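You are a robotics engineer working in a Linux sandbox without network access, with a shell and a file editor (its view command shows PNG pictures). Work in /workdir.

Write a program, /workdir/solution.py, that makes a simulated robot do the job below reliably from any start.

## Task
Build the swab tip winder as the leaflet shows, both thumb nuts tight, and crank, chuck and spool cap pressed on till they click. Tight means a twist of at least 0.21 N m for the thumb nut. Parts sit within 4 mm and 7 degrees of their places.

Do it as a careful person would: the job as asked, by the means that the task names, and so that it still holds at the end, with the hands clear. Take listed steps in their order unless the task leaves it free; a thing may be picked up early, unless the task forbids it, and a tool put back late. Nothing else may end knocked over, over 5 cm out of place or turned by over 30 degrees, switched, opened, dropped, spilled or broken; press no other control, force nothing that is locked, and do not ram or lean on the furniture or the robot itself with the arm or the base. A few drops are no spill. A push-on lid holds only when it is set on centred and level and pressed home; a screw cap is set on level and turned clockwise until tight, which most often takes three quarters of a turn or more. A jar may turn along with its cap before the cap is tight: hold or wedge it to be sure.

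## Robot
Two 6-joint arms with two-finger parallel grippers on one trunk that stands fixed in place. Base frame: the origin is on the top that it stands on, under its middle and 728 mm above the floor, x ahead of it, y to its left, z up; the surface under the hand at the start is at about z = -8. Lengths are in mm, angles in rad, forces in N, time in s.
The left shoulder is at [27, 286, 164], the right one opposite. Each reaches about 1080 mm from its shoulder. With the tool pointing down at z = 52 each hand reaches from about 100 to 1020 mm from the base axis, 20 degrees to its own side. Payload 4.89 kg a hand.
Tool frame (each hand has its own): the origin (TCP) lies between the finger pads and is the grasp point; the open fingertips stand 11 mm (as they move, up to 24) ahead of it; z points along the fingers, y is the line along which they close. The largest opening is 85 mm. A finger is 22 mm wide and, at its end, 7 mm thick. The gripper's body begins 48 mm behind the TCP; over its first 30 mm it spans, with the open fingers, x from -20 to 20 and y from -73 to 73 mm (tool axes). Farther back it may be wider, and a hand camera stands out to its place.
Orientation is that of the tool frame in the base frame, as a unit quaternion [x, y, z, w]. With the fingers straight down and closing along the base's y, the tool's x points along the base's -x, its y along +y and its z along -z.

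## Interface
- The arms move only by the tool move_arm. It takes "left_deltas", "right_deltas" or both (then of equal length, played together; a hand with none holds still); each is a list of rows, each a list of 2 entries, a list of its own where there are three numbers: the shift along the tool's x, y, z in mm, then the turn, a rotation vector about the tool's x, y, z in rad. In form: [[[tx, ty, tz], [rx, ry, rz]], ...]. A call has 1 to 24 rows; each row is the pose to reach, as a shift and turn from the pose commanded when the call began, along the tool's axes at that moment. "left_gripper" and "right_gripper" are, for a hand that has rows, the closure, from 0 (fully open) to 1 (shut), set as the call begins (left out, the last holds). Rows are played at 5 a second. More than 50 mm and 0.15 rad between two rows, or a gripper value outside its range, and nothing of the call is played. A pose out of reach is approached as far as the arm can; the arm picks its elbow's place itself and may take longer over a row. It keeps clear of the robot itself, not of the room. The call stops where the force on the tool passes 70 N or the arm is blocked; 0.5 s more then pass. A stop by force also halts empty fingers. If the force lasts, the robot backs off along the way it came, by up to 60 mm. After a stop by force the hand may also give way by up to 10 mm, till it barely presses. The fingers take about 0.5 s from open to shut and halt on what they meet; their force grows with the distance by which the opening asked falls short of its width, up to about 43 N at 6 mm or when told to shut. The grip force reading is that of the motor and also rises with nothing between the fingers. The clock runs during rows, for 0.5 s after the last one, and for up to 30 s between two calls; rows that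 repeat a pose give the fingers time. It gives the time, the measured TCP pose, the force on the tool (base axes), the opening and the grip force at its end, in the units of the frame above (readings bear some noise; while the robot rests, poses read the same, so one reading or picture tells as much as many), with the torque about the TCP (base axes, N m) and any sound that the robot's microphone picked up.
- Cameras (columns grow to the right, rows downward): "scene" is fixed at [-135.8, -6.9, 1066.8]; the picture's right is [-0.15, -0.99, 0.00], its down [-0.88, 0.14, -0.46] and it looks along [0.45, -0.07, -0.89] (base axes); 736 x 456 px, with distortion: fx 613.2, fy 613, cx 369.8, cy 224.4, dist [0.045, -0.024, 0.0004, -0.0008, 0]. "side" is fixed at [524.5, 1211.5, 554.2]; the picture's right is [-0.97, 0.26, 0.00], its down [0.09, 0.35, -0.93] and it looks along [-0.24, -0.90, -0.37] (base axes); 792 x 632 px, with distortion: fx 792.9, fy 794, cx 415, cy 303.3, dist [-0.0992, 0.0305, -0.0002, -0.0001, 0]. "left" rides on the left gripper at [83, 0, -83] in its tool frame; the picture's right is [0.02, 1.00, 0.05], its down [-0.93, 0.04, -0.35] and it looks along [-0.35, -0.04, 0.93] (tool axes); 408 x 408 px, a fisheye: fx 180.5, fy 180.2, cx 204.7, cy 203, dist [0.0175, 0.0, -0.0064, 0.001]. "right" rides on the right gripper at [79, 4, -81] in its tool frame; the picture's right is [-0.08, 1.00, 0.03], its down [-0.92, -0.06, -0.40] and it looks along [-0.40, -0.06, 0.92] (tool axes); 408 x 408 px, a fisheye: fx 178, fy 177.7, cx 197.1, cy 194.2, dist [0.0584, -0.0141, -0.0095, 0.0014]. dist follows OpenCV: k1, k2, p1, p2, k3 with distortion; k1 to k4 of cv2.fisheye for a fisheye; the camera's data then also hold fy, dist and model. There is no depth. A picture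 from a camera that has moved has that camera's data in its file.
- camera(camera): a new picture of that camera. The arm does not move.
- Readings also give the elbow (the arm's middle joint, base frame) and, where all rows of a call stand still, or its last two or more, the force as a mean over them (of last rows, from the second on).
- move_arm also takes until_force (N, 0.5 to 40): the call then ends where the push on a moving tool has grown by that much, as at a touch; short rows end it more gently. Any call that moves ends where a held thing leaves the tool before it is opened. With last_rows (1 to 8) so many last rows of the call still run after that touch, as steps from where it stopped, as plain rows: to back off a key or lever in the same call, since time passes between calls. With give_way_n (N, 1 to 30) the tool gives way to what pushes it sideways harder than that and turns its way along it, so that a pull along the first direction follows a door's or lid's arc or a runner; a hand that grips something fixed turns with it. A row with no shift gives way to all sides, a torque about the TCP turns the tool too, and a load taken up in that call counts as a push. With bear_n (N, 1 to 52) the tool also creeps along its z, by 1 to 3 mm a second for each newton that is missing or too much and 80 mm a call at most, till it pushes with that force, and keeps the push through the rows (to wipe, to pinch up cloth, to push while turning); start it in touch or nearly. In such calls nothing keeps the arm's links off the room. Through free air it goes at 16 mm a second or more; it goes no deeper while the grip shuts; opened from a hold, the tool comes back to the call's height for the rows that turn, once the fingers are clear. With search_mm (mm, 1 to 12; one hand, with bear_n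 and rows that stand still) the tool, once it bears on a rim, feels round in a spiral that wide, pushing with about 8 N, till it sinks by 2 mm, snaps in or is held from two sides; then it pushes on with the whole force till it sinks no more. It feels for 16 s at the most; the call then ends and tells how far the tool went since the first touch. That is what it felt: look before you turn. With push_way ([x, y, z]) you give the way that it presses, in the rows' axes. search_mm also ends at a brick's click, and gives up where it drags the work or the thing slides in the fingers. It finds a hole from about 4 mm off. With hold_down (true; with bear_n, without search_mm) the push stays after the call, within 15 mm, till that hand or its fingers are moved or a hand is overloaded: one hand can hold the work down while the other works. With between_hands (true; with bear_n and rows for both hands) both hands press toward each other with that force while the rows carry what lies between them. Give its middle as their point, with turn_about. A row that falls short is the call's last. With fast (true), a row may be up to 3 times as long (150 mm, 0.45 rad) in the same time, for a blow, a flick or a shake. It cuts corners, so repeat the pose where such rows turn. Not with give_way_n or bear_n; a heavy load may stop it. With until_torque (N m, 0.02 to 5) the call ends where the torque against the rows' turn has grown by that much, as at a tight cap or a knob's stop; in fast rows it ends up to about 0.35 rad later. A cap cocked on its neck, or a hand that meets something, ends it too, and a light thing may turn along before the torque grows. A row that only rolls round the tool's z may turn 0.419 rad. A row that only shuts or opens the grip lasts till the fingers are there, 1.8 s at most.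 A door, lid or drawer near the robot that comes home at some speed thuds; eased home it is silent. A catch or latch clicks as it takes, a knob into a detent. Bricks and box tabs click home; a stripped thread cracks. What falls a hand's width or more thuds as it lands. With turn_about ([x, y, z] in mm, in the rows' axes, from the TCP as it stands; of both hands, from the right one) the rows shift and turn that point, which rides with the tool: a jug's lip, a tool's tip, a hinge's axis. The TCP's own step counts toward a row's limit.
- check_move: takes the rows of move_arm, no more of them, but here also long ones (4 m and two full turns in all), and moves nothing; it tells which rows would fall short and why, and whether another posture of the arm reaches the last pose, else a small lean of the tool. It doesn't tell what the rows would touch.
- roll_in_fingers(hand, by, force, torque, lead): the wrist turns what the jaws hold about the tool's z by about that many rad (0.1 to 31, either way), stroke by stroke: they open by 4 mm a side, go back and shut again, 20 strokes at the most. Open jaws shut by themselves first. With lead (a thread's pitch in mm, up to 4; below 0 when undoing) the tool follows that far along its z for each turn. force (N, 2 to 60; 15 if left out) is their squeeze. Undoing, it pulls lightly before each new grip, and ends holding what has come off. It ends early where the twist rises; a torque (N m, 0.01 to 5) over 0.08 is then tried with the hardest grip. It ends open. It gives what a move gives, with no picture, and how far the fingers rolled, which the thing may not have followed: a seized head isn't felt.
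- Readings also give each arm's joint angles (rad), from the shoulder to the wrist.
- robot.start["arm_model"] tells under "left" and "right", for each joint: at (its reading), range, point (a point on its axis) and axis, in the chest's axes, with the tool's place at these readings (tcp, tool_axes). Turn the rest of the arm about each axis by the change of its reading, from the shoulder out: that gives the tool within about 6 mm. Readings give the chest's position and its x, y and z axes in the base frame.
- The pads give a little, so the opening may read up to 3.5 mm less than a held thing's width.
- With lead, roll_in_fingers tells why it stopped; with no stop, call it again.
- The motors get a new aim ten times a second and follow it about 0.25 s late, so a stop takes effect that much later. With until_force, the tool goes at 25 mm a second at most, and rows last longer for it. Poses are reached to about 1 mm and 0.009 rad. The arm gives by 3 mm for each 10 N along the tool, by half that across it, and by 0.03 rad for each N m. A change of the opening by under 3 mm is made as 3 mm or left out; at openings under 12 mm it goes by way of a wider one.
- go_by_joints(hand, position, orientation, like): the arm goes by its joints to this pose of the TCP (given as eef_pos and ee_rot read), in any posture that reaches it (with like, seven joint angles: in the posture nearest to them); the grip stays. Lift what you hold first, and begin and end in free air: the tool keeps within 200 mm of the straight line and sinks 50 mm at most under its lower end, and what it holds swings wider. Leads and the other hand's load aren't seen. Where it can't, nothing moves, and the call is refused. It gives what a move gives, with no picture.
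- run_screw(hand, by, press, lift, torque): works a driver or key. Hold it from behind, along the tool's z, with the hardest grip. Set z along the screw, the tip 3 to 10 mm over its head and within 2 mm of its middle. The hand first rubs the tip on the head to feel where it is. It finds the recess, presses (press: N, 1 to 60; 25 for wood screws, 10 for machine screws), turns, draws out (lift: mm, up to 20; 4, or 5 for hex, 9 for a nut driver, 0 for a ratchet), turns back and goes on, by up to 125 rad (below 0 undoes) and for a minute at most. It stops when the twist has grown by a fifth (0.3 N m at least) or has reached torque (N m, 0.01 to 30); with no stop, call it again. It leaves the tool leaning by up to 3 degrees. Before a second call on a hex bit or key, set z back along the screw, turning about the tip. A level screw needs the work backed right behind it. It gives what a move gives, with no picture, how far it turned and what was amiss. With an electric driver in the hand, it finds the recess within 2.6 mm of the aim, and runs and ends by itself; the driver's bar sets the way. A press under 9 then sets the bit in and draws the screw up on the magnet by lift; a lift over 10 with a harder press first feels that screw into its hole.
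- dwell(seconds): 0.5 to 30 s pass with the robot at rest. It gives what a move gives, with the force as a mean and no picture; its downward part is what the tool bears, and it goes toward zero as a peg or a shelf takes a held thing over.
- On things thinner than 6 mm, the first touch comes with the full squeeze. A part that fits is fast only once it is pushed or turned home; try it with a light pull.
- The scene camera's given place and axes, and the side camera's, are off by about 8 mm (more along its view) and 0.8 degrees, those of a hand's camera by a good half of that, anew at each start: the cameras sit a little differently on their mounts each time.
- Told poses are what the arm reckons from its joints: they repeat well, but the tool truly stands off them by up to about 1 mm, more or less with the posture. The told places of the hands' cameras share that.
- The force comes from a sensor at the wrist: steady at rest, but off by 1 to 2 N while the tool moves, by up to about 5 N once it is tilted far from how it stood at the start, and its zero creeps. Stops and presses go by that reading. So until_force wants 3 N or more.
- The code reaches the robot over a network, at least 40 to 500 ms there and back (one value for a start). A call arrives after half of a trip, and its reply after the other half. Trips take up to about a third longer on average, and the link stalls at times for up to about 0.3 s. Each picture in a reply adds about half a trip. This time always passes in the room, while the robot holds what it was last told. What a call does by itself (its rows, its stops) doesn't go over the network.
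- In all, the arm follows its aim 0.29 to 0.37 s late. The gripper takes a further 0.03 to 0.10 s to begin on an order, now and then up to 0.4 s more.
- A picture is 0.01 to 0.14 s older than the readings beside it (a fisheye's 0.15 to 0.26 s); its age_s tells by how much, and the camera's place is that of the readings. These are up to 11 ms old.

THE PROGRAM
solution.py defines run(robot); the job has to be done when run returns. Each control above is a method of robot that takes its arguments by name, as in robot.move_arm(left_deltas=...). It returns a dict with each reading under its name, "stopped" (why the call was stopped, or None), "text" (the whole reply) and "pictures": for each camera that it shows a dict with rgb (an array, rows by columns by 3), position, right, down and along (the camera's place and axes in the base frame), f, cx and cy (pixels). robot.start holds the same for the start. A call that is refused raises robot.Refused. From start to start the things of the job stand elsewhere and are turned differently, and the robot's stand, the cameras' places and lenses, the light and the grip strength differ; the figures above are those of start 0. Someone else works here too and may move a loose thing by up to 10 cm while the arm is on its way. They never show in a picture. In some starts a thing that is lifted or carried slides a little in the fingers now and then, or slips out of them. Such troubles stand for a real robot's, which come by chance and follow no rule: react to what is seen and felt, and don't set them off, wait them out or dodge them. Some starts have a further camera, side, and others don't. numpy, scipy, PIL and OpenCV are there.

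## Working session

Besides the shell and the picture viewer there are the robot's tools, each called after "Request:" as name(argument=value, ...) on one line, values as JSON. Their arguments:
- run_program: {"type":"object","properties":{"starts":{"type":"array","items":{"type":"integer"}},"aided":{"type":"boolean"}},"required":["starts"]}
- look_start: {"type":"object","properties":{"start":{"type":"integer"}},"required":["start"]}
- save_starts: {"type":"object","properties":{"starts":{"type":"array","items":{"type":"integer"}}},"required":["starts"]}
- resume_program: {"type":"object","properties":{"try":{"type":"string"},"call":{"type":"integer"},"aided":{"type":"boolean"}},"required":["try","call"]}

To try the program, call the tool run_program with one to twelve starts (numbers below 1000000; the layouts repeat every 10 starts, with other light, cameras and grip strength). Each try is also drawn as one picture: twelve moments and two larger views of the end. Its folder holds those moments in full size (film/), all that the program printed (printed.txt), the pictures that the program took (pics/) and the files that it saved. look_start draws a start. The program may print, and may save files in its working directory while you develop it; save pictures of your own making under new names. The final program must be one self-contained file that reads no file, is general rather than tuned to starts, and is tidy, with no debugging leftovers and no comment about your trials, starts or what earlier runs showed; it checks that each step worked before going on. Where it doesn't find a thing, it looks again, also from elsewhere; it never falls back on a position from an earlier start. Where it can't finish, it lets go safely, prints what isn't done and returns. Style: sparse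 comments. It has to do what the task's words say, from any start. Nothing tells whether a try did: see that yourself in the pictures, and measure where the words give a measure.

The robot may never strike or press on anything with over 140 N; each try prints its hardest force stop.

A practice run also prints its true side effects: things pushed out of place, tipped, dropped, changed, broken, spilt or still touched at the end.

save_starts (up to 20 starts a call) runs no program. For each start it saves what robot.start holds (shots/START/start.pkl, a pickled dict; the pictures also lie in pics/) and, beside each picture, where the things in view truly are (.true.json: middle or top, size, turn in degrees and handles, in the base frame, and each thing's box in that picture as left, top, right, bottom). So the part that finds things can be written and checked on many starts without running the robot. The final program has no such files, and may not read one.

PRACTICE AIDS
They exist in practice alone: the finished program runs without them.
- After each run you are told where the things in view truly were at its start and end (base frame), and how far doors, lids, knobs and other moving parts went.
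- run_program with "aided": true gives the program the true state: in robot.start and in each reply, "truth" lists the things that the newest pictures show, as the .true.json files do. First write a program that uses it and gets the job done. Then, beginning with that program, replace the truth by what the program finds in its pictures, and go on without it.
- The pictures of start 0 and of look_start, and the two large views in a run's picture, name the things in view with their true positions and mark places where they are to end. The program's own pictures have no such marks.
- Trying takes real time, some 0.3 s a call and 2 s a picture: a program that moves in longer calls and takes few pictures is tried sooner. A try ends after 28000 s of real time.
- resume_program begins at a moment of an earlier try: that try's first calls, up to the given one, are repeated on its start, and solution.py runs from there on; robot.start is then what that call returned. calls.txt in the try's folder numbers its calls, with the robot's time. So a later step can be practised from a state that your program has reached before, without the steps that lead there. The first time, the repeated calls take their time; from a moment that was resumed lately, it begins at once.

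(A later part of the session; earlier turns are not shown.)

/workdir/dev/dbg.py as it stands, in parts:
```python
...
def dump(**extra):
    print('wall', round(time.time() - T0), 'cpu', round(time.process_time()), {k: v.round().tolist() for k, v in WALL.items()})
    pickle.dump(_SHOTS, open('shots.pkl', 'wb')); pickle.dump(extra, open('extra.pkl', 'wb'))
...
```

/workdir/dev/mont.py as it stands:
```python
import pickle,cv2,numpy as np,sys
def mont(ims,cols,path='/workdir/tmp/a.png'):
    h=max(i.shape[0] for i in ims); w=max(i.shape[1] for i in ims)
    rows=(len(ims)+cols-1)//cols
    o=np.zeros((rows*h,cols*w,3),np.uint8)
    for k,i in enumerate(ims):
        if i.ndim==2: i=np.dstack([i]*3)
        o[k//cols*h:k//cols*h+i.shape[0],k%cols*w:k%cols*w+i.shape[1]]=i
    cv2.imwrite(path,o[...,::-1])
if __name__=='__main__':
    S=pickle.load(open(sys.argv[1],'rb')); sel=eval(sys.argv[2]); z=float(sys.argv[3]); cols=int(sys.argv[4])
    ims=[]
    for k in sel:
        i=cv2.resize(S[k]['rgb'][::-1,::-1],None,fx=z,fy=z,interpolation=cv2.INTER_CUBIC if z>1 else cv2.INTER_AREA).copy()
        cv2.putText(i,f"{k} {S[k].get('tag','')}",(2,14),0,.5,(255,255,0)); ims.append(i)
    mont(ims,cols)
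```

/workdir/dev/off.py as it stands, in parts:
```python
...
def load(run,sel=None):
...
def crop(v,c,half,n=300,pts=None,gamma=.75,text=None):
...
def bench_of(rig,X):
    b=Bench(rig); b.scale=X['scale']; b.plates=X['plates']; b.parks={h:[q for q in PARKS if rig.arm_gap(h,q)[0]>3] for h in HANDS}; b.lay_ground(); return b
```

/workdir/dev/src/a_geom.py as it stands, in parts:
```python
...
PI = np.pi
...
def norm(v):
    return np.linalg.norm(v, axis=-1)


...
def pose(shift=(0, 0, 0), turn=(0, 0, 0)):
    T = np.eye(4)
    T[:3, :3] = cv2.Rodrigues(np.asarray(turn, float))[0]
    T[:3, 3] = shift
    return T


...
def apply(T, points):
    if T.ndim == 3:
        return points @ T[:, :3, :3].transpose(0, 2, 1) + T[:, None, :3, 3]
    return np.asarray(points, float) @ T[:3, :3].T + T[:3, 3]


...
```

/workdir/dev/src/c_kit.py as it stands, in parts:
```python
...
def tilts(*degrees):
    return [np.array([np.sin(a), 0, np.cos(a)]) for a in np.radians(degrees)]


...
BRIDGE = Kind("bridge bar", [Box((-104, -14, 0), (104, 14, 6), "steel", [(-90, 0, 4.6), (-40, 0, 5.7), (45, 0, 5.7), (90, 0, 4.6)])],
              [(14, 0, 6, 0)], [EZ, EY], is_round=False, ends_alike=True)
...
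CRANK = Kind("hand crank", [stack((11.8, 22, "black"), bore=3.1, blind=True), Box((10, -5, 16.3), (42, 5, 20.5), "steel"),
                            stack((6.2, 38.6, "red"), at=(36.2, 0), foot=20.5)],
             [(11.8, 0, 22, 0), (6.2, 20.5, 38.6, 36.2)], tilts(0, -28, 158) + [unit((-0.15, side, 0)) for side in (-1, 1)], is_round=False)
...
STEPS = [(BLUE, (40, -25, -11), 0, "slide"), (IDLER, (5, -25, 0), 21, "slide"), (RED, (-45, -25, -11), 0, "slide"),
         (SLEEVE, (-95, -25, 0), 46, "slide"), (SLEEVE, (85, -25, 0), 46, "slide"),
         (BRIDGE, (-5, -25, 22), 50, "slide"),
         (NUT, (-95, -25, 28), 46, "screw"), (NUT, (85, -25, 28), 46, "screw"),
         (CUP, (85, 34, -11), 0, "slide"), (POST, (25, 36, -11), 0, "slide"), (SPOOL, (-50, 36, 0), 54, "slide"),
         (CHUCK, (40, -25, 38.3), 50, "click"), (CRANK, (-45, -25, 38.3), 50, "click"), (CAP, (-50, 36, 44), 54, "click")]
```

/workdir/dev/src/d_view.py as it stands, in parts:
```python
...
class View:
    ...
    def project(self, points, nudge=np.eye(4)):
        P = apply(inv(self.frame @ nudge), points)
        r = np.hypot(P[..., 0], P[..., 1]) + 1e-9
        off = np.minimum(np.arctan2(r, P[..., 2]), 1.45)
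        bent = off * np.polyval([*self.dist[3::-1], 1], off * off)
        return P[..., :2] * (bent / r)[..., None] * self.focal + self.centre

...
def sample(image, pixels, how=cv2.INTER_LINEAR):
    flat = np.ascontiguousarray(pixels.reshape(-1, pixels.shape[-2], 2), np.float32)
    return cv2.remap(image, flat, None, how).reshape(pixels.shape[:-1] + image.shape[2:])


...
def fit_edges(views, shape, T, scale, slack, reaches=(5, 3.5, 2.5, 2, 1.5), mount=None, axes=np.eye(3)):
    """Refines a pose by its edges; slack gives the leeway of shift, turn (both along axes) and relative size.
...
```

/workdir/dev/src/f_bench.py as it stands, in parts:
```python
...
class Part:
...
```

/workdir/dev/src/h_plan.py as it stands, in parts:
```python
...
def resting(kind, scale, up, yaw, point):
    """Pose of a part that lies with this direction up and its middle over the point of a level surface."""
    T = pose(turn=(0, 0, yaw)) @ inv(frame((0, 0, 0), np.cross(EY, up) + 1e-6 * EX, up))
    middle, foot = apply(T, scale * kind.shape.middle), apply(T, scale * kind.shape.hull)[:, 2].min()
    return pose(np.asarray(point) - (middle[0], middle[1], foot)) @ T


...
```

Request:
run_program(starts=[0,3,4,5,6,10,12,13,15,16], aided=true)

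```text
start 0: the program ran to its end; ended at 301 s after 149 calls; force stops 0; side effects: none; picture: runs/012_start0/film.png
truly, at the start (base frame, mm): large red wheel middle [342.0, 198.0, 32.0], turned -13.0 degrees; yellow idler wheel middle [349.0, 20.0, 11.0], turned -39.0 degrees; small blue wheel middle [144.0, 310.0, 21.0], turned 9.0 degrees; spacer sleeve middle [424.0, 248.0, 14.0], turned 37.0 degrees; spacer sleeve middle [265.0, 440.0, 2.0], turned -149.0 degrees; bridge bar middle [328.0, 369.0, 17.0], turned 165.0 degrees; cotton spool middle [347.0, -175.0, 23.0], turned -160.0 degrees; guide post middle [255.0, -272.0, 41.0], turned 11.0 degrees; wetting cup middle [147.0, -168.0, 20.0], turned -99.0 degrees; thumb nut middle [216.0, -167.0, 10.0], turned 61.0 degrees; thumb nut middle [390.0, -82.0, 10.0], turned -112.0 degrees; hand crank middle [319.0, -334.0, 9.0], turned -125.0 degrees; brass chuck middle [132.0, -241.0, 12.0], turned -6.0 degrees; orange spool cap middle [140.0, -115.0, 10.0], turned 69.0 degrees; tip winder leaflet middle [492.0, -374.0, 124.0], turned -96.0 degrees; small orange t-shirt middle [592.0, 37.0, 23.0], its own corners (two of the hem, then the upper outer ends) [[513.0, 39.0, -7.0], [586.0, 41.0, -7.0], [630.0, -67.0, -7.0], [546.0, 118.0, -7.0]], the middle of its top edge [673.0, 4.0, -3.0], 21% lying open
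truly, at the end (base frame, mm): large red wheel middle [342.0, 198.0, 32.0], turned -13.0 degrees; yellow idler wheel middle [349.0, 20.0, 11.0], turned -39.0 degrees; small blue wheel middle [144.0, 310.0, 21.0], turned 9.0 degrees; spacer sleeve middle [424.0, 248.0, 14.0], turned 37.0 degrees; spacer sleeve middle [265.0, 440.0, 2.0], turned -149.0 degrees; bridge bar middle [328.0, 369.0, 17.0], turned 165.0 degrees; cotton spool middle [347.0, -175.0, 23.0], turned -160.0 degrees; guide post middle [255.0, -272.0, 41.0], turned 11.0 degrees; wetting cup middle [147.0, -168.0, 20.0], turned -99.0 degrees; thumb nut middle [216.0, -167.0, 10.0], turned 61.0 degrees; thumb nut middle [390.0, -82.0, 10.0], turned -112.0 degrees; hand crank middle [319.0, -334.0, 9.0], turned -125.0 degrees; brass chuck middle [132.0, -241.0, 12.0], turned -6.0 degrees; orange spool cap middle [140.0, -115.0, 10.0], turned 69.0 degrees; winder base middle [247.0, 50.0, 39.0], turned -96.0 degrees; cream assembly board middle [290.0, 40.0, 4.0], turned -96.0 degrees
left 8 0.89 [247.01  49.19  23.26] [ -0.19  -0.03 -96.24] 0.9593 36.7
right 8 0.91 [246.58  49.15  23.22] [ -0.19  -0.2  -96.21] 0.9541 66.2
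survey 13 127.4
[3, 2, 2, 2, 2, 2, 2, 2, 3, 2, 2, 2, 2, 2] 300.7
wall 205 cpu 5 {'move_arm': [89.0, 166.0], 'camera': [60.0, 35.0]}

start 3: the program ran to its end; ended at 269 s after 146 calls; force stops 0; side effects: none; picture: runs/012_start3/film.png
truly, at the start (base frame, mm): large red wheel middle [226.0, 159.0, 33.0], turned -35.0 degrees; yellow idler wheel middle [278.0, 18.0, 11.0], turned -179.0 degrees; small blue wheel middle [1.0, 127.0, 22.0], turned 14.0 degrees; spacer sleeve middle [124.0, 297.0, 3.0], turned 126.0 degrees; spacer sleeve middle [167.0, 307.0, 3.0], turned -127.0 degrees; bridge bar middle [149.0, 245.0, 18.0], turned -164.0 degrees; cotton spool middle [397.0, -228.0, 24.0], turned 165.0 degrees; guide post middle [308.0, -383.0, 42.0], turned -87.0 degrees; wetting cup middle [116.0, -302.0, 10.0], turned 53.0 degrees; thumb nut middle [196.0, -277.0, 11.0], turned -86.0 degrees; thumb nut middle [364.0, -369.0, 11.0], turned 61.0 degrees; hand crank middle [253.0, -297.0, 13.0], turned 110.0 degrees; brass chuck middle [176.0, -372.0, 12.0], turned -163.0 degrees; orange spool cap middle [184.0, -434.0, 11.0], turned -31.0 degrees; small orange t-shirt middle [513.0, 28.0, 24.0], its own corners (two of the hem, then the upper outer ends) [[438.0, 2.0, -6.0], [505.0, 29.0, -6.0], [585.0, -56.0, -7.0], [441.0, 87.0, -7.0]], the middle of its top edge [600.0, 26.0, -3.0], 21% lying open; cream assembly board middle [229.0, -77.0, 5.0], turned -75.0 degrees
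truly, at the end (base frame, mm): large red wheel middle [226.0, 159.0, 33.0], turned -35.0 degrees; yellow idler wheel middle [278.0, 18.0, 11.0], turned -179.0 degrees; small blue wheel middle [1.0, 127.0, 22.0], turned 14.0 degrees; spacer sleeve middle [124.0, 297.0, 3.0], turned 126.0 degrees; spacer sleeve middle [167.0, 307.0, 3.0], turned -127.0 degrees; bridge bar middle [149.0, 245.0, 18.0], turned -164.0 degrees; cotton spool middle [397.0, -228.0, 24.0], turned 165.0 degrees; guide post middle [308.0, -383.0, 42.0], turned -87.0 degrees; wetting cup middle [116.0, -302.0, 10.0], turned 53.0 degrees; thumb nut middle [196.0, -277.0, 11.0], turned -86.0 degrees; thumb nut middle [364.0, -369.0, 11.0], turned 61.0 degrees; hand crank middle [253.0, -297.0, 13.0], turned 110.0 degrees; brass chuck middle [176.0, -372.0, 12.0], turned -163.0 degrees; orange spool cap middle [184.0, -434.0, 11.0], turned -31.0 degrees; winder base middle [186.0, -83.0, 40.0], turned -75.0 degrees; cream assembly board middle [229.0, -77.0, 5.0], turned -75.0 degrees
left 8 0.91 [186.09 -83.99  24.62] [ -0.13  -0.12 -75.33] 0.954 40.4
right 8 0.91 [186.54 -83.09  24.39] [ -0.02  -0.   -75.53] 0.9551 69.7
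survey 14 120.2
   #146 t=268.9 move_arm right_gripper=0 | right hand out of reach, approached as far as the arm can: row 1 (row 1: the arm would meet the robot's body; short by 4.0 mm and 0.07 rad)
[2, 2, 2, 2, 2, 2, 2, 2, 3, 2, 2, 3, 2, 1] 268.9
wall 185 cpu 5 {'move_arm': [86.0, 148.0], 'camera': [60.0, 33.0]}

start 4: the program ran to its end; ended at 309 s after 152 calls; force stops 0; side effects: none; picture: runs/012_start4/film.png
truly, at the start (base frame, mm): large red wheel middle [259.0, 233.0, 36.0], turned -167.0 degrees; yellow idler wheel middle [404.0, 225.0, 11.0], turned 64.0 degrees; small blue wheel middle [174.0, 245.0, 21.0], turned -118.0 degrees; spacer sleeve middle [366.0, 422.0, 3.0], turned -160.0 degrees; spacer sleeve middle [329.0, 447.0, 3.0], turned 17.0 degrees; bridge bar middle [366.0, 360.0, 18.0], turned -7.0 degrees; cotton spool middle [307.0, -374.0, 12.0], turned -9.0 degrees; guide post middle [237.0, -274.0, 41.0], turned 14.0 degrees; wetting cup middle [193.0, -112.0, 21.0], turned 27.0 degrees; thumb nut middle [91.0, -171.0, -1.0], turned -104.0 degrees; thumb nut middle [330.0, -306.0, 10.0], turned 173.0 degrees; hand crank middle [241.0, -210.0, 14.0], turned -136.0 degrees; brass chuck middle [101.0, -100.0, 1.0], turned -45.0 degrees; orange spool cap middle [366.0, -177.0, 11.0], turned 76.0 degrees; tip winder leaflet middle [487.0, -380.0, 125.0], turned -100.0 degrees; small orange t-shirt middle [602.0, 3.0, 24.0], its own corners (two of the hem, then the upper outer ends) [[523.0, 13.0, -6.0], [596.0, 7.0, -6.0], [630.0, -104.0, -7.0], [564.0, 88.0, -7.0]], the middle of its top edge [679.0, -37.0, -3.0], 21% lying open
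truly, at the end (base frame, mm): large red wheel middle [259.0, 233.0, 36.0], turned -167.0 degrees; yellow idler wheel middle [404.0, 225.0, 11.0], turned 64.0 degrees; small blue wheel middle [174.0, 245.0, 21.0], turned -118.0 degrees; spacer sleeve middle [366.0, 422.0, 3.0], turned -160.0 degrees; spacer sleeve middle [329.0, 447.0, 3.0], turned 17.0 degrees; bridge bar middle [366.0, 360.0, 18.0], turned -7.0 degrees; cotton spool middle [307.0, -374.0, 12.0], turned -9.0 degrees; guide post middle [237.0, -274.0, 41.0], turned 14.0 degrees; wetting cup middle [193.0, -112.0, 21.0], turned 27.0 degrees; thumb nut middle [91.0, -171.0, -1.0], turned -104.0 degrees; thumb nut middle [330.0, -306.0, 10.0], turned 173.0 degrees; hand crank middle [241.0, -210.0, 14.0], turned -136.0 degrees; brass chuck middle [101.0, -100.0, 1.0], turned -45.0 degrees; orange spool cap middle [366.0, -177.0, 11.0], turned 76.0 degrees; winder base middle [260.0, 48.0, 40.0], turned -102.0 degrees; cream assembly board middle [301.0, 34.0, 5.0], turned -102.0 degrees
left 8 0.92 [260.15  47.33  23.86] [  -0.12   -0.18 -101.54] 0.9547 39.7
right 8 0.91 [259.93  46.92  23.83] [   0.06   -0.29 -101.48] 0.9568 70.6
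survey 13 128.8
[2, 2, 2, 3, 2, 2, 3, 2, 2, 2, 2, 2, 2, 2] 308.6
wall 210 cpu 5 {'move_arm': [92.0, 168.0], 'camera': [60.0, 38.0]}

start 5: the program ran to its end; ended at 262 s after 149 calls; force stops 0; side effects: none; picture: runs/012_start5/film.png
truly, at the start (base frame, mm): large red wheel middle [175.0, 103.0, 32.0], turned 156.0 degrees; yellow idler wheel middle [350.0, -41.0, 9.0], turned 74.0 degrees; small blue wheel middle [75.0, 60.0, 19.0], turned 92.0 degrees; spacer sleeve middle [242.0, 344.0, 0.0], turned -16.0 degrees; spacer sleeve middle [78.0, 212.0, 0.0], turned -39.0 degrees; bridge bar middle [225.0, 259.0, 15.0], turned -166.0 degrees; cotton spool middle [427.0, -232.0, 21.0], turned 170.0 degrees; guide post middle [347.0, -360.0, 38.0], turned -79.0 degrees; wetting cup middle [184.0, -335.0, 7.0], turned -24.0 degrees; thumb nut middle [284.0, -330.0, 8.0], turned 105.0 degrees; thumb nut middle [136.0, -232.0, -3.0], turned 163.0 degrees; hand crank middle [197.0, -434.0, -1.0], turned -34.0 degrees; brass chuck middle [272.0, -282.0, 10.0], turned -167.0 degrees; orange spool cap middle [414.0, -141.0, 8.0], turned 45.0 degrees; tip winder leaflet middle [631.0, -397.0, 123.0], turned -80.0 degrees; small orange t-shirt middle [577.0, 29.0, 22.0], its own corners (two of the hem, then the upper outer ends) [[500.0, 7.0, -8.0], [569.0, 31.0, -8.0], [644.0, -59.0, -9.0], [508.0, 93.0, -9.0]], the middle of its top edge [664.0, 22.0, -5.0], 21% lying open
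truly, at the end (base frame, mm): large red wheel middle [175.0, 103.0, 32.0], turned 156.0 degrees; yellow idler wheel middle [350.0, -41.0, 9.0], turned 74.0 degrees; small blue wheel middle [75.0, 60.0, 19.0], turned 92.0 degrees; spacer sleeve middle [242.0, 344.0, 0.0], turned -16.0 degrees; spacer sleeve middle [78.0, 212.0, 0.0], turned -39.0 degrees; bridge bar middle [225.0, 259.0, 15.0], turned -166.0 degrees; cotton spool middle [427.0, -232.0, 21.0], turned 170.0 degrees; guide post middle [347.0, -360.0, 38.0], turned -79.0 degrees; wetting cup middle [184.0, -335.0, 7.0], turned -24.0 degrees; thumb nut middle [284.0, -330.0, 8.0], turned 105.0 degrees; thumb nut middle [136.0, -232.0, -3.0], turned 163.0 degrees; hand crank middle [197.0, -434.0, -1.0], turned -34.0 degrees; brass chuck middle [272.0, -282.0, 10.0], turned -167.0 degrees; orange spool cap middle [414.0, -141.0, 8.0], turned 45.0 degrees; winder base middle [245.0, -63.0, 37.0], turned -79.0 degrees; cream assembly board middle [287.0, -59.0, 2.0], turned -79.0 degrees
left 8 0.9 [244.63 -62.54  20.79] [ -0.06   0.07 -78.9 ] 0.9311 37.0
right 8 0.91 [244.99 -62.51  20.83] [ -0.23  -0.13 -78.63] 0.932 66.1
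survey 14 117.6
[2, 2, 2, 2, 2, 3, 2, 2, 3, 2, 2, 2, 2, 2] 261.6
wall 184 cpu 5 {'move_arm': [88.0, 145.0], 'camera': [61.0, 34.0]}

start 6: the program ran to its end; ended at 270 s after 152 calls; force stops 0; side effects: none; picture: runs/012_start6/film.png
truly, at the start (base frame, mm): large red wheel middle [73.0, 102.0, 11.0], turned 100.0 degrees; yellow idler wheel middle [254.0, 136.0, 11.0], turned 3.0 degrees; small blue wheel middle [118.0, 163.0, 33.0], turned -31.0 degrees; spacer sleeve middle [209.0, 194.0, 14.0], turned 34.0 degrees; spacer sleeve middle [232.0, 338.0, 2.0], turned -45.0 degrees; bridge bar middle [236.0, 281.0, 18.0], turned -179.0 degrees; cotton spool middle [374.0, -174.0, 24.0], turned -166.0 degrees; guide post middle [336.0, -382.0, 42.0], turned -81.0 degrees; wetting cup middle [191.0, -318.0, 21.0], turned -148.0 degrees; thumb nut middle [269.0, -267.0, 10.0], turned 67.0 degrees; thumb nut middle [262.0, -204.0, 10.0], turned -26.0 degrees; hand crank middle [260.0, -435.0, 13.0], turned -85.0 degrees; brass chuck middle [146.0, -247.0, 0.0], turned -19.0 degrees; orange spool cap middle [222.0, -437.0, 11.0], turned -154.0 degrees; tip winder leaflet middle [607.0, -343.0, 124.0], turned -86.0 degrees; small orange t-shirt middle [578.0, 18.0, 23.0], its own corners (two of the hem, then the upper outer ends) [[501.0, -1.0, -7.0], [570.0, 19.0, -7.0], [641.0, -73.0, -8.0], [512.0, 84.0, -8.0]], the middle of its top edge [664.0, 7.0, -4.0], 21% lying open
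truly, at the end (base frame, mm): large red wheel middle [73.0, 102.0, 11.0], turned 100.0 degrees; yellow idler wheel middle [254.0, 136.0, 11.0], turned 3.0 degrees; small blue wheel middle [118.0, 163.0, 33.0], turned -31.0 degrees; spacer sleeve middle [209.0, 194.0, 14.0], turned 34.0 degrees; spacer sleeve middle [232.0, 338.0, 2.0], turned -45.0 degrees; bridge bar middle [236.0, 281.0, 18.0], turned -179.0 degrees; cotton spool middle [374.0, -174.0, 24.0], turned -166.0 degrees; guide post middle [336.0, -382.0, 42.0], turned -81.0 degrees; wetting cup middle [191.0, -318.0, 21.0], turned -148.0 degrees; thumb nut middle [269.0, -267.0, 10.0], turned 67.0 degrees; thumb nut middle [262.0, -204.0, 10.0], turned -26.0 degrees; hand crank middle [260.0, -435.0, 13.0], turned -85.0 degrees; brass chuck middle [146.0, -247.0, 0.0], turned -19.0 degrees; orange spool cap middle [222.0, -437.0, 11.0], turned -154.0 degrees; winder base middle [240.0, -61.0, 41.0], turned -81.0 degrees; cream assembly board middle [285.0, -59.0, 4.0], turned -81.0 degrees
left 8 0.88 [240.24 -61.07  23.4 ] [ -0.09  -0.   -81.15] 1.0028 37.6
right 8 0.89 [239.83 -61.27  24.66] [ -0.22  -0.01 -81.11] 0.9857 67.0
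survey 14 117.2
[3, 2, 3, 3, 2, 2, 2, 2, 2, 2, 2, 2, 2, 2] 270.4
wall 189 cpu 5 {'move_arm': [90.0, 152.0], 'camera': [62.0, 32.0]}

start 10: the program ran to its end; ended at 319 s after 148 calls; force stops 0; side effects: none; picture: runs/012_start10/film.png
truly, at the start (base frame, mm): large red wheel middle [342.0, 198.0, 32.0], turned -13.0 degrees; yellow idler wheel middle [349.0, 20.0, 11.0], turned -39.0 degrees; small blue wheel middle [144.0, 310.0, 21.0], turned 9.0 degrees; spacer sleeve middle [424.0, 248.0, 14.0], turned 37.0 degrees; spacer sleeve middle [265.0, 440.0, 2.0], turned -149.0 degrees; bridge bar middle [328.0, 369.0, 17.0], turned 165.0 degrees; cotton spool middle [347.0, -175.0, 23.0], turned -160.0 degrees; guide post middle [255.0, -272.0, 41.0], turned 11.0 degrees; wetting cup middle [147.0, -168.0, 20.0], turned -99.0 degrees; thumb nut middle [216.0, -167.0, 10.0], turned 61.0 degrees; thumb nut middle [390.0, -82.0, 10.0], turned -112.0 degrees; hand crank middle [319.0, -334.0, 9.0], turned -125.0 degrees; brass chuck middle [132.0, -241.0, 12.0], turned -6.0 degrees; orange spool cap middle [140.0, -115.0, 10.0], turned 69.0 degrees; tip winder leaflet middle [492.0, -374.0, 124.0], turned -96.0 degrees; small orange t-shirt middle [592.0, 37.0, 23.0], its own corners (two of the hem, then the upper outer ends) [[513.0, 39.0, -7.0], [586.0, 41.0, -7.0], [630.0, -67.0, -7.0], [546.0, 118.0, -7.0]], the middle of its top edge [673.0, 4.0, -3.0], 21% lying open
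truly, at the end (base frame, mm): large red wheel middle [342.0, 198.0, 32.0], turned -13.0 degrees; yellow idler wheel middle [349.0, 20.0, 11.0], turned -39.0 degrees; small blue wheel middle [144.0, 310.0, 21.0], turned 9.0 degrees; spacer sleeve middle [424.0, 248.0, 14.0], turned 37.0 degrees; spacer sleeve middle [265.0, 440.0, 2.0], turned -149.0 degrees; bridge bar middle [328.0, 369.0, 17.0], turned 165.0 degrees; cotton spool middle [347.0, -175.0, 23.0], turned -160.0 degrees; guide post middle [255.0, -272.0, 41.0], turned 11.0 degrees; wetting cup middle [147.0, -168.0, 20.0], turned -99.0 degrees; thumb nut middle [216.0, -167.0, 10.0], turned 61.0 degrees; thumb nut middle [390.0, -82.0, 10.0], turned -112.0 degrees; hand crank middle [319.0, -334.0, 9.0], turned -125.0 degrees; brass chuck middle [132.0, -241.0, 12.0], turned -6.0 degrees; orange spool cap middle [140.0, -115.0, 10.0], turned 69.0 degrees; winder base middle [247.0, 50.0, 39.0], turned -96.0 degrees; cream assembly board middle [290.0, 40.0, 4.0], turned -96.0 degrees
left 8 0.89 [248.26  49.    23.52] [ -0.06  -0.14 -96.29] 0.9519 41.7
right 8 0.91 [247.24  49.58  23.53] [ -0.    -0.09 -96.41] 0.9522 74.8
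survey 13 142.0
[3, 2, 2, 2, 2, 2, 2, 2, 2, 3, 2, 2, 2, 2] 318.2
wall 212 cpu 5 {'move_arm': [88.0, 168.0], 'camera': [60.0, 39.0]}

start 12: the program ran to its end; ended at 285 s after 149 calls; force stops 0; side effects: none; picture: runs/012_start12/film.png
truly, at the start (base frame, mm): large red wheel middle [113.0, 85.0, 19.0], turned 133.0 degrees; yellow idler wheel middle [299.0, 145.0, 9.0], turned -27.0 degrees; small blue wheel middle [188.0, 205.0, 30.0], turned 20.0 degrees; spacer sleeve middle [212.0, 331.0, 1.0], turned 170.0 degrees; spacer sleeve middle [101.0, 227.0, 12.0], turned 19.0 degrees; bridge bar middle [226.0, 269.0, 16.0], turned -165.0 degrees; cotton spool middle [445.0, -192.0, 21.0], turned 99.0 degrees; guide post middle [377.0, -342.0, 38.0], turned -76.0 degrees; wetting cup middle [229.0, -240.0, 18.0], turned -108.0 degrees; thumb nut middle [313.0, -310.0, 8.0], turned 125.0 degrees; thumb nut middle [456.0, -293.0, 8.0], turned 170.0 degrees; hand crank middle [293.0, -200.0, 10.0], turned 25.0 degrees; brass chuck middle [209.0, -339.0, -1.0], turned -47.0 degrees; orange spool cap middle [273.0, -399.0, 9.0], turned 75.0 degrees; small orange t-shirt middle [586.0, 59.0, 22.0], its own corners (two of the hem, then the upper outer ends) [[511.0, 33.0, -8.0], [579.0, 60.0, -8.0], [658.0, -25.0, -9.0], [515.0, 119.0, -9.0]], the middle of its top edge [674.0, 56.0, -5.0], 21% lying open; tip winder leaflet middle [657.0, -333.0, 123.0], turned -74.0 degrees
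truly, at the end (base frame, mm): large red wheel middle [113.0, 85.0, 19.0], turned 133.0 degrees; yellow idler wheel middle [299.0, 145.0, 9.0], turned -27.0 degrees; small blue wheel middle [188.0, 205.0, 30.0], turned 20.0 degrees; spacer sleeve middle [212.0, 331.0, 1.0], turned 170.0 degrees; spacer sleeve middle [101.0, 227.0, 12.0], turned 19.0 degrees; bridge bar middle [226.0, 269.0, 16.0], turned -165.0 degrees; cotton spool middle [445.0, -192.0, 21.0], turned 99.0 degrees; guide post middle [377.0, -342.0, 38.0], turned -76.0 degrees; wetting cup middle [229.0, -240.0, 18.0], turned -108.0 degrees; thumb nut middle [313.0, -310.0, 8.0], turned 125.0 degrees; thumb nut middle [456.0, -293.0, 8.0], turned 170.0 degrees; hand crank middle [293.0, -200.0, 10.0], turned 25.0 degrees; brass chuck middle [209.0, -339.0, -1.0], turned -47.0 degrees; orange spool cap middle [273.0, -399.0, 9.0], turned 75.0 degrees; winder base middle [260.0, -50.0, 37.0], turned -76.0 degrees; cream assembly board middle [302.0, -44.0, 3.0], turned -76.0 degrees
left 8 0.88 [260.46 -48.99  21.42] [  0.12   0.12 -75.8 ] 0.9319 37.5
right 8 0.92 [260.84 -50.49  20.95] [ -0.17  -0.21 -75.65] 0.9312 69.3
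survey 14 121.3
[2, 3, 2, 2, 2, 2, 2, 2, 2, 3, 2, 2, 2, 2] 284.6
wall 194 cpu 5 {'move_arm': [88.0, 153.0], 'camera': [61.0, 36.0]}

start 13: the program ran to its end; ended at 317 s after 147 calls; force stops 0; side effects: none; picture: runs/012_start13/film.png
truly, at the start (base frame, mm): large red wheel middle [226.0, 159.0, 33.0], turned -35.0 degrees; yellow idler wheel middle [278.0, 18.0, 11.0], turned -179.0 degrees; small blue wheel middle [1.0, 127.0, 22.0], turned 14.0 degrees; spacer sleeve middle [124.0, 297.0, 3.0], turned 126.0 degrees; spacer sleeve middle [167.0, 307.0, 3.0], turned -127.0 degrees; bridge bar middle [149.0, 245.0, 18.0], turned -164.0 degrees; cotton spool middle [397.0, -228.0, 24.0], turned 165.0 degrees; guide post middle [308.0, -383.0, 42.0], turned -87.0 degrees; wetting cup middle [116.0, -302.0, 10.0], turned 53.0 degrees; thumb nut middle [196.0, -277.0, 11.0], turned -86.0 degrees; thumb nut middle [364.0, -369.0, 11.0], turned 61.0 degrees; hand crank middle [253.0, -297.0, 13.0], turned 110.0 degrees; brass chuck middle [176.0, -372.0, 12.0], turned -163.0 degrees; orange spool cap middle [184.0, -434.0, 11.0], turned -31.0 degrees; small orange t-shirt middle [513.0, 28.0, 24.0], its own corners (two of the hem, then the upper outer ends) [[438.0, 2.0, -6.0], [505.0, 29.0, -6.0], [585.0, -56.0, -7.0], [441.0, 87.0, -7.0]], the middle of its top edge [600.0, 26.0, -3.0], 21% lying open; cream assembly board middle [229.0, -77.0, 5.0], turned -75.0 degrees
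truly, at the end (base frame, mm): large red wheel middle [226.0, 159.0, 33.0], turned -35.0 degrees; yellow idler wheel middle [278.0, 18.0, 11.0], turned -179.0 degrees; small blue wheel middle [1.0, 127.0, 22.0], turned 14.0 degrees; spacer sleeve middle [124.0, 297.0, 3.0], turned 126.0 degrees; spacer sleeve middle [167.0, 307.0, 3.0], turned -127.0 degrees; bridge bar middle [149.0, 245.0, 18.0], turned -164.0 degrees; cotton spool middle [397.0, -228.0, 24.0], turned 165.0 degrees; guide post middle [308.0, -383.0, 42.0], turned -87.0 degrees; wetting cup middle [116.0, -302.0, 10.0], turned 53.0 degrees; thumb nut middle [196.0, -277.0, 11.0], turned -86.0 degrees; thumb nut middle [364.0, -369.0, 11.0], turned 61.0 degrees; hand crank middle [253.0, -297.0, 13.0], turned 110.0 degrees; brass chuck middle [176.0, -372.0, 12.0], turned -163.0 degrees; orange spool cap middle [184.0, -434.0, 11.0], turned -31.0 degrees; winder base middle [186.0, -83.0, 40.0], turned -75.0 degrees; cream assembly board middle [229.0, -77.0, 5.0], turned -75.0 degrees
left 8 0.9 [186.91 -83.33  24.59] [  0.09  -0.09 -75.49] 0.9572 47.4
right 8 0.91 [185.93 -83.49  24.23] [ -0.11  -0.03 -75.42] 0.9565 82.7
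survey 14 143.7
[2, 2, 2, 2, 2, 2, 2, 2, 3, 2, 2, 3, 2, 2] 316.4
wall 212 cpu 5 {'move_arm': [86.0, 166.0], 'camera': [61.0, 42.0]}

start 15: the program ran to its end; ended at 300 s after 154 calls; force stops 0; side effects: none; picture: runs/012_start15/film.png
truly, at the start (base frame, mm): large red wheel middle [175.0, 103.0, 32.0], turned 156.0 degrees; yellow idler wheel middle [350.0, -41.0, 9.0], turned 74.0 degrees; small blue wheel middle [75.0, 60.0, 19.0], turned 92.0 degrees; spacer sleeve middle [242.0, 344.0, 0.0], turned -16.0 degrees; spacer sleeve middle [78.0, 212.0, 0.0], turned -39.0 degrees; bridge bar middle [225.0, 259.0, 15.0], turned -166.0 degrees; cotton spool middle [427.0, -232.0, 21.0], turned 170.0 degrees; guide post middle [347.0, -360.0, 38.0], turned -79.0 degrees; wetting cup middle [184.0, -335.0, 7.0], turned -24.0 degrees; thumb nut middle [284.0, -330.0, 8.0], turned 105.0 degrees; thumb nut middle [136.0, -232.0, -3.0], turned 163.0 degrees; hand crank middle [197.0, -434.0, -1.0], turned -34.0 degrees; brass chuck middle [272.0, -282.0, 10.0], turned -167.0 degrees; orange spool cap middle [414.0, -141.0, 8.0], turned 45.0 degrees; small orange t-shirt middle [577.0, 29.0, 22.0], its own corners (two of the hem, then the upper outer ends) [[500.0, 7.0, -8.0], [569.0, 31.0, -8.0], [644.0, -59.0, -9.0], [508.0, 93.0, -9.0]], the middle of its top edge [664.0, 22.0, -5.0], 21% lying open; tip winder leaflet middle [631.0, -397.0, 123.0], turned -80.0 degrees
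truly, at the end (base frame, mm): large red wheel middle [175.0, 103.0, 32.0], turned 156.0 degrees; yellow idler wheel middle [350.0, -41.0, 9.0], turned 74.0 degrees; small blue wheel middle [75.0, 60.0, 19.0], turned 92.0 degrees; spacer sleeve middle [242.0, 344.0, 0.0], turned -16.0 degrees; spacer sleeve middle [78.0, 212.0, 0.0], turned -39.0 degrees; bridge bar middle [225.0, 259.0, 15.0], turned -166.0 degrees; cotton spool middle [377.0, -187.0, 21.0], turned 170.0 degrees; guide post middle [347.0, -360.0, 38.0], turned -79.0 degrees; wetting cup middle [184.0, -335.0, 7.0], turned -24.0 degrees; thumb nut middle [284.0, -330.0, 8.0], turned 105.0 degrees; thumb nut middle [136.0, -232.0, -3.0], turned 163.0 degrees; hand crank middle [197.0, -434.0, -1.0], turned -34.0 degrees; brass chuck middle [272.0, -281.0, 10.0], turned 105.0 degrees; orange spool cap middle [414.0, -141.0, 8.0], turned 45.0 degrees; winder base middle [245.0, -63.0, 37.0], turned -79.0 degrees; cream assembly board middle [287.0, -59.0, 2.0], turned -79.0 degrees
left 8 0.9 [245.67 -62.95  21.04] [ -0.04  -0.11 -78.95] 0.9337 40.6
right 8 0.92 [245.08 -63.22  21.61] [ -0.15  -0.17 -78.84] 0.928 72.1
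survey 14 128.2
[2, 2, 2, 2, 3, 2, 2, 3, 2, 2, 2, 2, 2, 2] 300.1
wall 209 cpu 5 {'move_arm': [93.0, 167.0], 'camera': [61.0, 37.0]}

start 16: the program ran to its end; ended at 298 s after 152 calls; force stops 0; side effects: none; picture: runs/012_start16/film.png
truly, at the start (base frame, mm): large red wheel middle [73.0, 102.0, 11.0], turned 100.0 degrees; yellow idler wheel middle [254.0, 136.0, 11.0], turned 3.0 degrees; small blue wheel middle [118.0, 163.0, 33.0], turned -31.0 degrees; spacer sleeve middle [209.0, 194.0, 14.0], turned 34.0 degrees; spacer sleeve middle [232.0, 338.0, 2.0], turned -45.0 degrees; bridge bar middle [236.0, 281.0, 18.0], turned -179.0 degrees; cotton spool middle [374.0, -174.0, 24.0], turned -166.0 degrees; guide post middle [336.0, -382.0, 42.0], turned -81.0 degrees; wetting cup middle [191.0, -318.0, 21.0], turned -148.0 degrees; thumb nut middle [269.0, -267.0, 10.0], turned 67.0 degrees; thumb nut middle [262.0, -204.0, 10.0], turned -26.0 degrees; hand crank middle [260.0, -435.0, 13.0], turned -85.0 degrees; brass chuck middle [146.0, -247.0, 0.0], turned -19.0 degrees; orange spool cap middle [222.0, -437.0, 11.0], turned -154.0 degrees; tip winder leaflet middle [607.0, -343.0, 124.0], turned -86.0 degrees; small orange t-shirt middle [578.0, 18.0, 23.0], its own corners (two of the hem, then the upper outer ends) [[501.0, -1.0, -7.0], [570.0, 19.0, -7.0], [641.0, -73.0, -8.0], [512.0, 84.0, -8.0]], the middle of its top edge [664.0, 7.0, -4.0], 21% lying open
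truly, at the end (base frame, mm): large red wheel middle [73.0, 102.0, 11.0], turned 100.0 degrees; yellow idler wheel middle [254.0, 136.0, 11.0], turned 3.0 degrees; small blue wheel middle [118.0, 163.0, 33.0], turned -31.0 degrees; spacer sleeve middle [209.0, 194.0, 14.0], turned 34.0 degrees; spacer sleeve middle [232.0, 338.0, 2.0], turned -45.0 degrees; bridge bar middle [236.0, 281.0, 18.0], turned -179.0 degrees; cotton spool middle [374.0, -174.0, 24.0], turned -166.0 degrees; guide post middle [336.0, -382.0, 42.0], turned -81.0 degrees; wetting cup middle [191.0, -318.0, 21.0], turned -148.0 degrees; thumb nut middle [269.0, -267.0, 10.0], turned 67.0 degrees; thumb nut middle [262.0, -204.0, 10.0], turned -26.0 degrees; hand crank middle [260.0, -435.0, 13.0], turned -85.0 degrees; brass chuck middle [146.0, -247.0, 0.0], turned -19.0 degrees; orange spool cap middle [222.0, -437.0, 11.0], turned -154.0 degrees; winder base middle [240.0, -61.0, 41.0], turned -81.0 degrees; cream assembly board middle [285.0, -59.0, 4.0], turned -81.0 degrees
left 8 0.89 [240.41 -61.4   24.3 ] [ -0.07  -0.02 -81.02] 0.9928 42.9
right 8 0.92 [240.83 -60.97  24.57] [  0.04  -0.14 -80.96] 0.9912 75.0
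survey 14 134.8
[3, 2, 3, 3, 2, 2, 2, 2, 2, 2, 2, 2, 2, 2] 298.0
wall 204 cpu 5 {'move_arm': [90.0, 161.0], 'camera': [62.0, 38.0]}
```

```bash
cd /workdir/dev; cat >> off.py <<'E'
SETS=[(8,k) for k in (1,7,8,9)]+[(12,k) for k in (0,3,4,5,6,10,12,13,15,16)]
KN={k.name:k for k,*_ in STEPS}
def gt(run): return [Part(KN[n],T) for n,T in pickle.load(open(f'/workdir/dev/gt/{run[0]}_{run[1]}.pkl','rb'))]
E
mkdir -p gt; cat > g1.py <<'E'
from off import *
for run in SETS[int(sys.argv[1])::2]:
    rig,V,X=load(run); b=bench_of(rig,X); things={}
    for v in V:
        if 'survey' in v.tag:
            for t in v.truth:
                if t['name'] in KN: things[(t['name'],tuple(np.round(np.array(t['centre'])/10)))]=t
    out=[]; rep=[]
    for t in things.values():
        k=KN[t['name']]; c=np.array(t['centre'])
        W=[v for v in V if any(u['name']==t['name'] and norm(u['centre']-c)<2 for u in v.truth) and sample(v.free,v.project(c[None]))[0]>.9]
        W=sorted(W,key=lambda v:norm(v.eye-c))[:4]; C=[]
        a=np.radians(t['tilt'])
        ups=[np.array([np.sin(a)*np.cos(p),np.sin(a)*np.sin(p),np.cos(a)]) for p in ((1.72,-1.72) if t['tilt']>85 else np.arange(12)*PI/6)] if k is CRANK else tilts(t['tilt'])
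        for up in ups:
            for yaw in (np.radians(t['yaw'])+np.array([0,PI][:1+(k is BRIDGE)]) if t['tilt']<3 else np.arange(16)*PI/8):
                T=resting(k,b.scale,up,yaw,c); T=pose(c-apply(T,b.scale*k.shape.middle))@T
                r=.15*(k is CRANK and t['tilt']<85)
                C.append(fit_edges(W,k.shape,T,b.scale,(1.5,1.5,1,r,r,.2*(t['tilt']>3)+.01,0),(4,2.5,1.5)))
        T,_,sh=max(C,key=lambda c:c[2]); out.append((k.name,T)); rep.append(f"{k.name.split()[-1]} {sh:.2f} {norm(apply(T,b.scale*k.shape.middle)-c):.1f}")
    pickle.dump(out,open(f'gt/{run[0]}_{run[1]}.pkl','wb')); print(run,len(out),'; '.join(sorted(rep)))
E
export OMP_NUM_THREADS=1 OPENBLAS_NUM_THREADS=1; time (python3 g1.py 0 & python3 g1.py 1; wait)
```

```text
(8, 7) 14 bar 0.83 0.7; cap 0.65 1.0; chuck 0.81 0.3; crank 0.69 0.1; cup 0.68 0.8; nut 0.68 0.8; nut 0.76 0.7; post 0.56 0.5; sleeve 0.88 0.8; sleeve 0.93 0.6; spool 0.63 0.4; wheel 0.55 0.4; wheel 0.60 0.7; wheel 0.65 0.9
(8, 9) 14 bar 0.80 0.2; cap 0.52 1.6; chuck 0.52 1.7; crank 0.66 0.7; cup 0.60 1.2; nut 0.49 1.8; nut 0.57 1.3; post 0.44 1.2; sleeve 0.59 1.1; sleeve 0.93 0.7; spool 0.64 0.2; wheel 0.52 1.0; wheel 0.53 0.6; wheel 0.53 1.6
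(12, 3) 14 bar 0.74 1.3; cap 0.76 0.5; chuck 0.83 1.0; crank 0.58 0.7; cup 0.72 0.5; nut 0.65 0.7; nut 0.66 0.8; post 0.59 1.0; sleeve 0.71 0.8; sleeve 0.73 0.7; spool 0.73 0.8; wheel 0.59 1.2; wheel 0.63 1.6; wheel 0.66 1.1
(12, 5) 14 bar 0.74 0.6; cap 0.71 1.3; chuck 0.84 0.8; crank 0.67 0.8; cup 0.57 0.9; nut 0.79 0.2; nut 0.79 1.1; post 0.48 0.5; sleeve 0.74 1.1; sleeve 0.88 0.6; spool 0.72 0.4; wheel 0.40 0.4; wheel 0.64 0.9; wheel 0.65 1.0
(12, 10) 14 bar 0.79 1.1; cap 0.69 1.9; chuck 0.76 1.3; crank 0.65 0.4; cup 0.76 1.3; nut 0.70 0.5; nut 0.72 1.3; post 0.61 0.3; sleeve 0.79 0.9; sleeve 0.87 1.3; spool 0.77 0.3; wheel 0.62 1.6; wheel 0.62 1.8; wheel 0.63 0.3
(12, 13) 14 bar 0.81 0.7; cap 0.81 0.5; chuck 0.80 1.3; crank 0.66 0.4; cup 0.82 0.8; nut 0.72 0.8; nut 0.75 0.9; post 0.59 0.8; sleeve 0.81 0.9; sleeve 0.86 0.7; spool 0.70 0.7; wheel 0.61 1.2; wheel 0.64 1.2; wheel 0.67 0.7
(12, 16) 14 bar 0.80 0.7; cap 0.59 1.6; chuck 0.71 0.7; crank 0.37 0.8; cup 0.73 0.8; nut 0.76 0.4; nut 0.79 0.2; post 0.60 0.4; sleeve 0.88 0.5; sleeve 0.91 0.8; spool 0.77 0.3; wheel 0.50 0.7; wheel 0.51 0.4; wheel 0.63 0.9
(8, 1) 14 bar 0.72 0.7; cap 0.72 0.9; chuck 0.80 0.4; crank 0.66 0.4; cup 0.75 0.7; nut 0.60 0.7; nut 0.71 0.6; post 0.54 0.4; sleeve 0.81 1.1; sleeve 0.85 0.7; spool 0.73 0.6; wheel 0.51 1.0; wheel 0.52 0.9; wheel 0.66 0.7
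(8, 8) 14 bar 0.84 0.7; cap 0.66 1.5; chuck 0.62 1.1; crank 0.56 0.8; cup 0.67 0.5; nut 0.59 1.6; nut 0.66 1.1; post 0.36 1.1; sleeve 0.82 0.7; sleeve 0.88 0.5; spool 0.55 1.7; wheel 0.50 1.1; wheel 0.51 0.8; wheel 0.63 1.2
(12, 0) 14 bar 0.68 0.9; cap 0.63 0.8; chuck 0.65 1.0; crank 0.39 1.3; cup 0.62 0.8; nut 0.62 1.4; nut 0.67 0.3; post 0.53 0.9; sleeve 0.58 0.8; sleeve 0.88 1.0; spool 0.70 0.9; wheel 0.49 1.1; wheel 0.60 0.8; wheel 0.62 1.1
(12, 4) 14 bar 0.79 0.6; cap 0.64 1.2; chuck 0.78 0.7; crank 0.60 1.5; cup 0.77 0.7; nut 0.70 0.8; nut 0.76 1.0; post 0.60 0.8; sleeve 0.89 0.9; sleeve 0.90 0.9; spool 0.71 0.4; wheel 0.59 1.9; wheel 0.65 0.4; wheel 0.69 0.5
(12, 6) 14 bar 0.70 1.0; cap 0.61 1.9; chuck 0.66 0.3; crank 0.38 0.5; cup 0.54 0.7; nut 0.69 1.3; nut 0.70 1.2; post 0.45 2.2; sleeve 0.74 0.0; sleeve 0.81 0.7; spool 0.69 0.9; wheel 0.50 0.6; wheel 0.57 0.5; wheel 0.60 1.0
(12, 12) 14 bar 0.66 2.1; cap 0.52 1.9; chuck 0.53 1.2; crank 0.67 0.8; cup 0.59 1.4; nut 0.57 1.5; nut 0.81 0.6; post 0.46 0.9; sleeve 0.64 1.6; sleeve 0.89 1.8; spool 0.76 0.9; wheel 0.43 1.0; wheel 0.56 1.8; wheel 0.59 0.7
(12, 15) 14 bar 0.72 0.7; cap 0.70 0.8; chuck 0.64 0.5; crank 0.74 0.8; cup 0.65 0.5; nut 0.68 0.4; nut 0.76 0.5; post 0.55 0.5; sleeve 0.75 0.5; sleeve 0.84 0.5; spool 0.78 0.6; wheel 0.53 0.3; wheel 0.62 0.4; wheel 0.64 0.9
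real	0m15.501s
user	0m29.262s
sys	0m0.833s
```

```bash
cd /workdir/dev; cat > v6.py <<'E'
from off import *
ims=[]
for run in SETS:
    rig,V,X=load(run); s=X['scale']
    for p in sorted(gt(run),key=lambda p:p.kind.name):
        c=apply(p.pose,s*p.kind.shape.middle)
        W=[v for v in V if any(u['name']==p.kind.name and norm(u['centre']-c)<4 for u in v.truth) and sample(v.free,v.project(c[None]))[0]>.9]
        v=min(W,key=lambda v:norm(v.eye-c)); ims.append(crop(v,c,min(70,norm(p.kind.shape.hull-p.kind.shape.middle).max()+4),124,gamma=1))
mont(ims,14)
E
python3 v6.py
```

```text
(no output)
```

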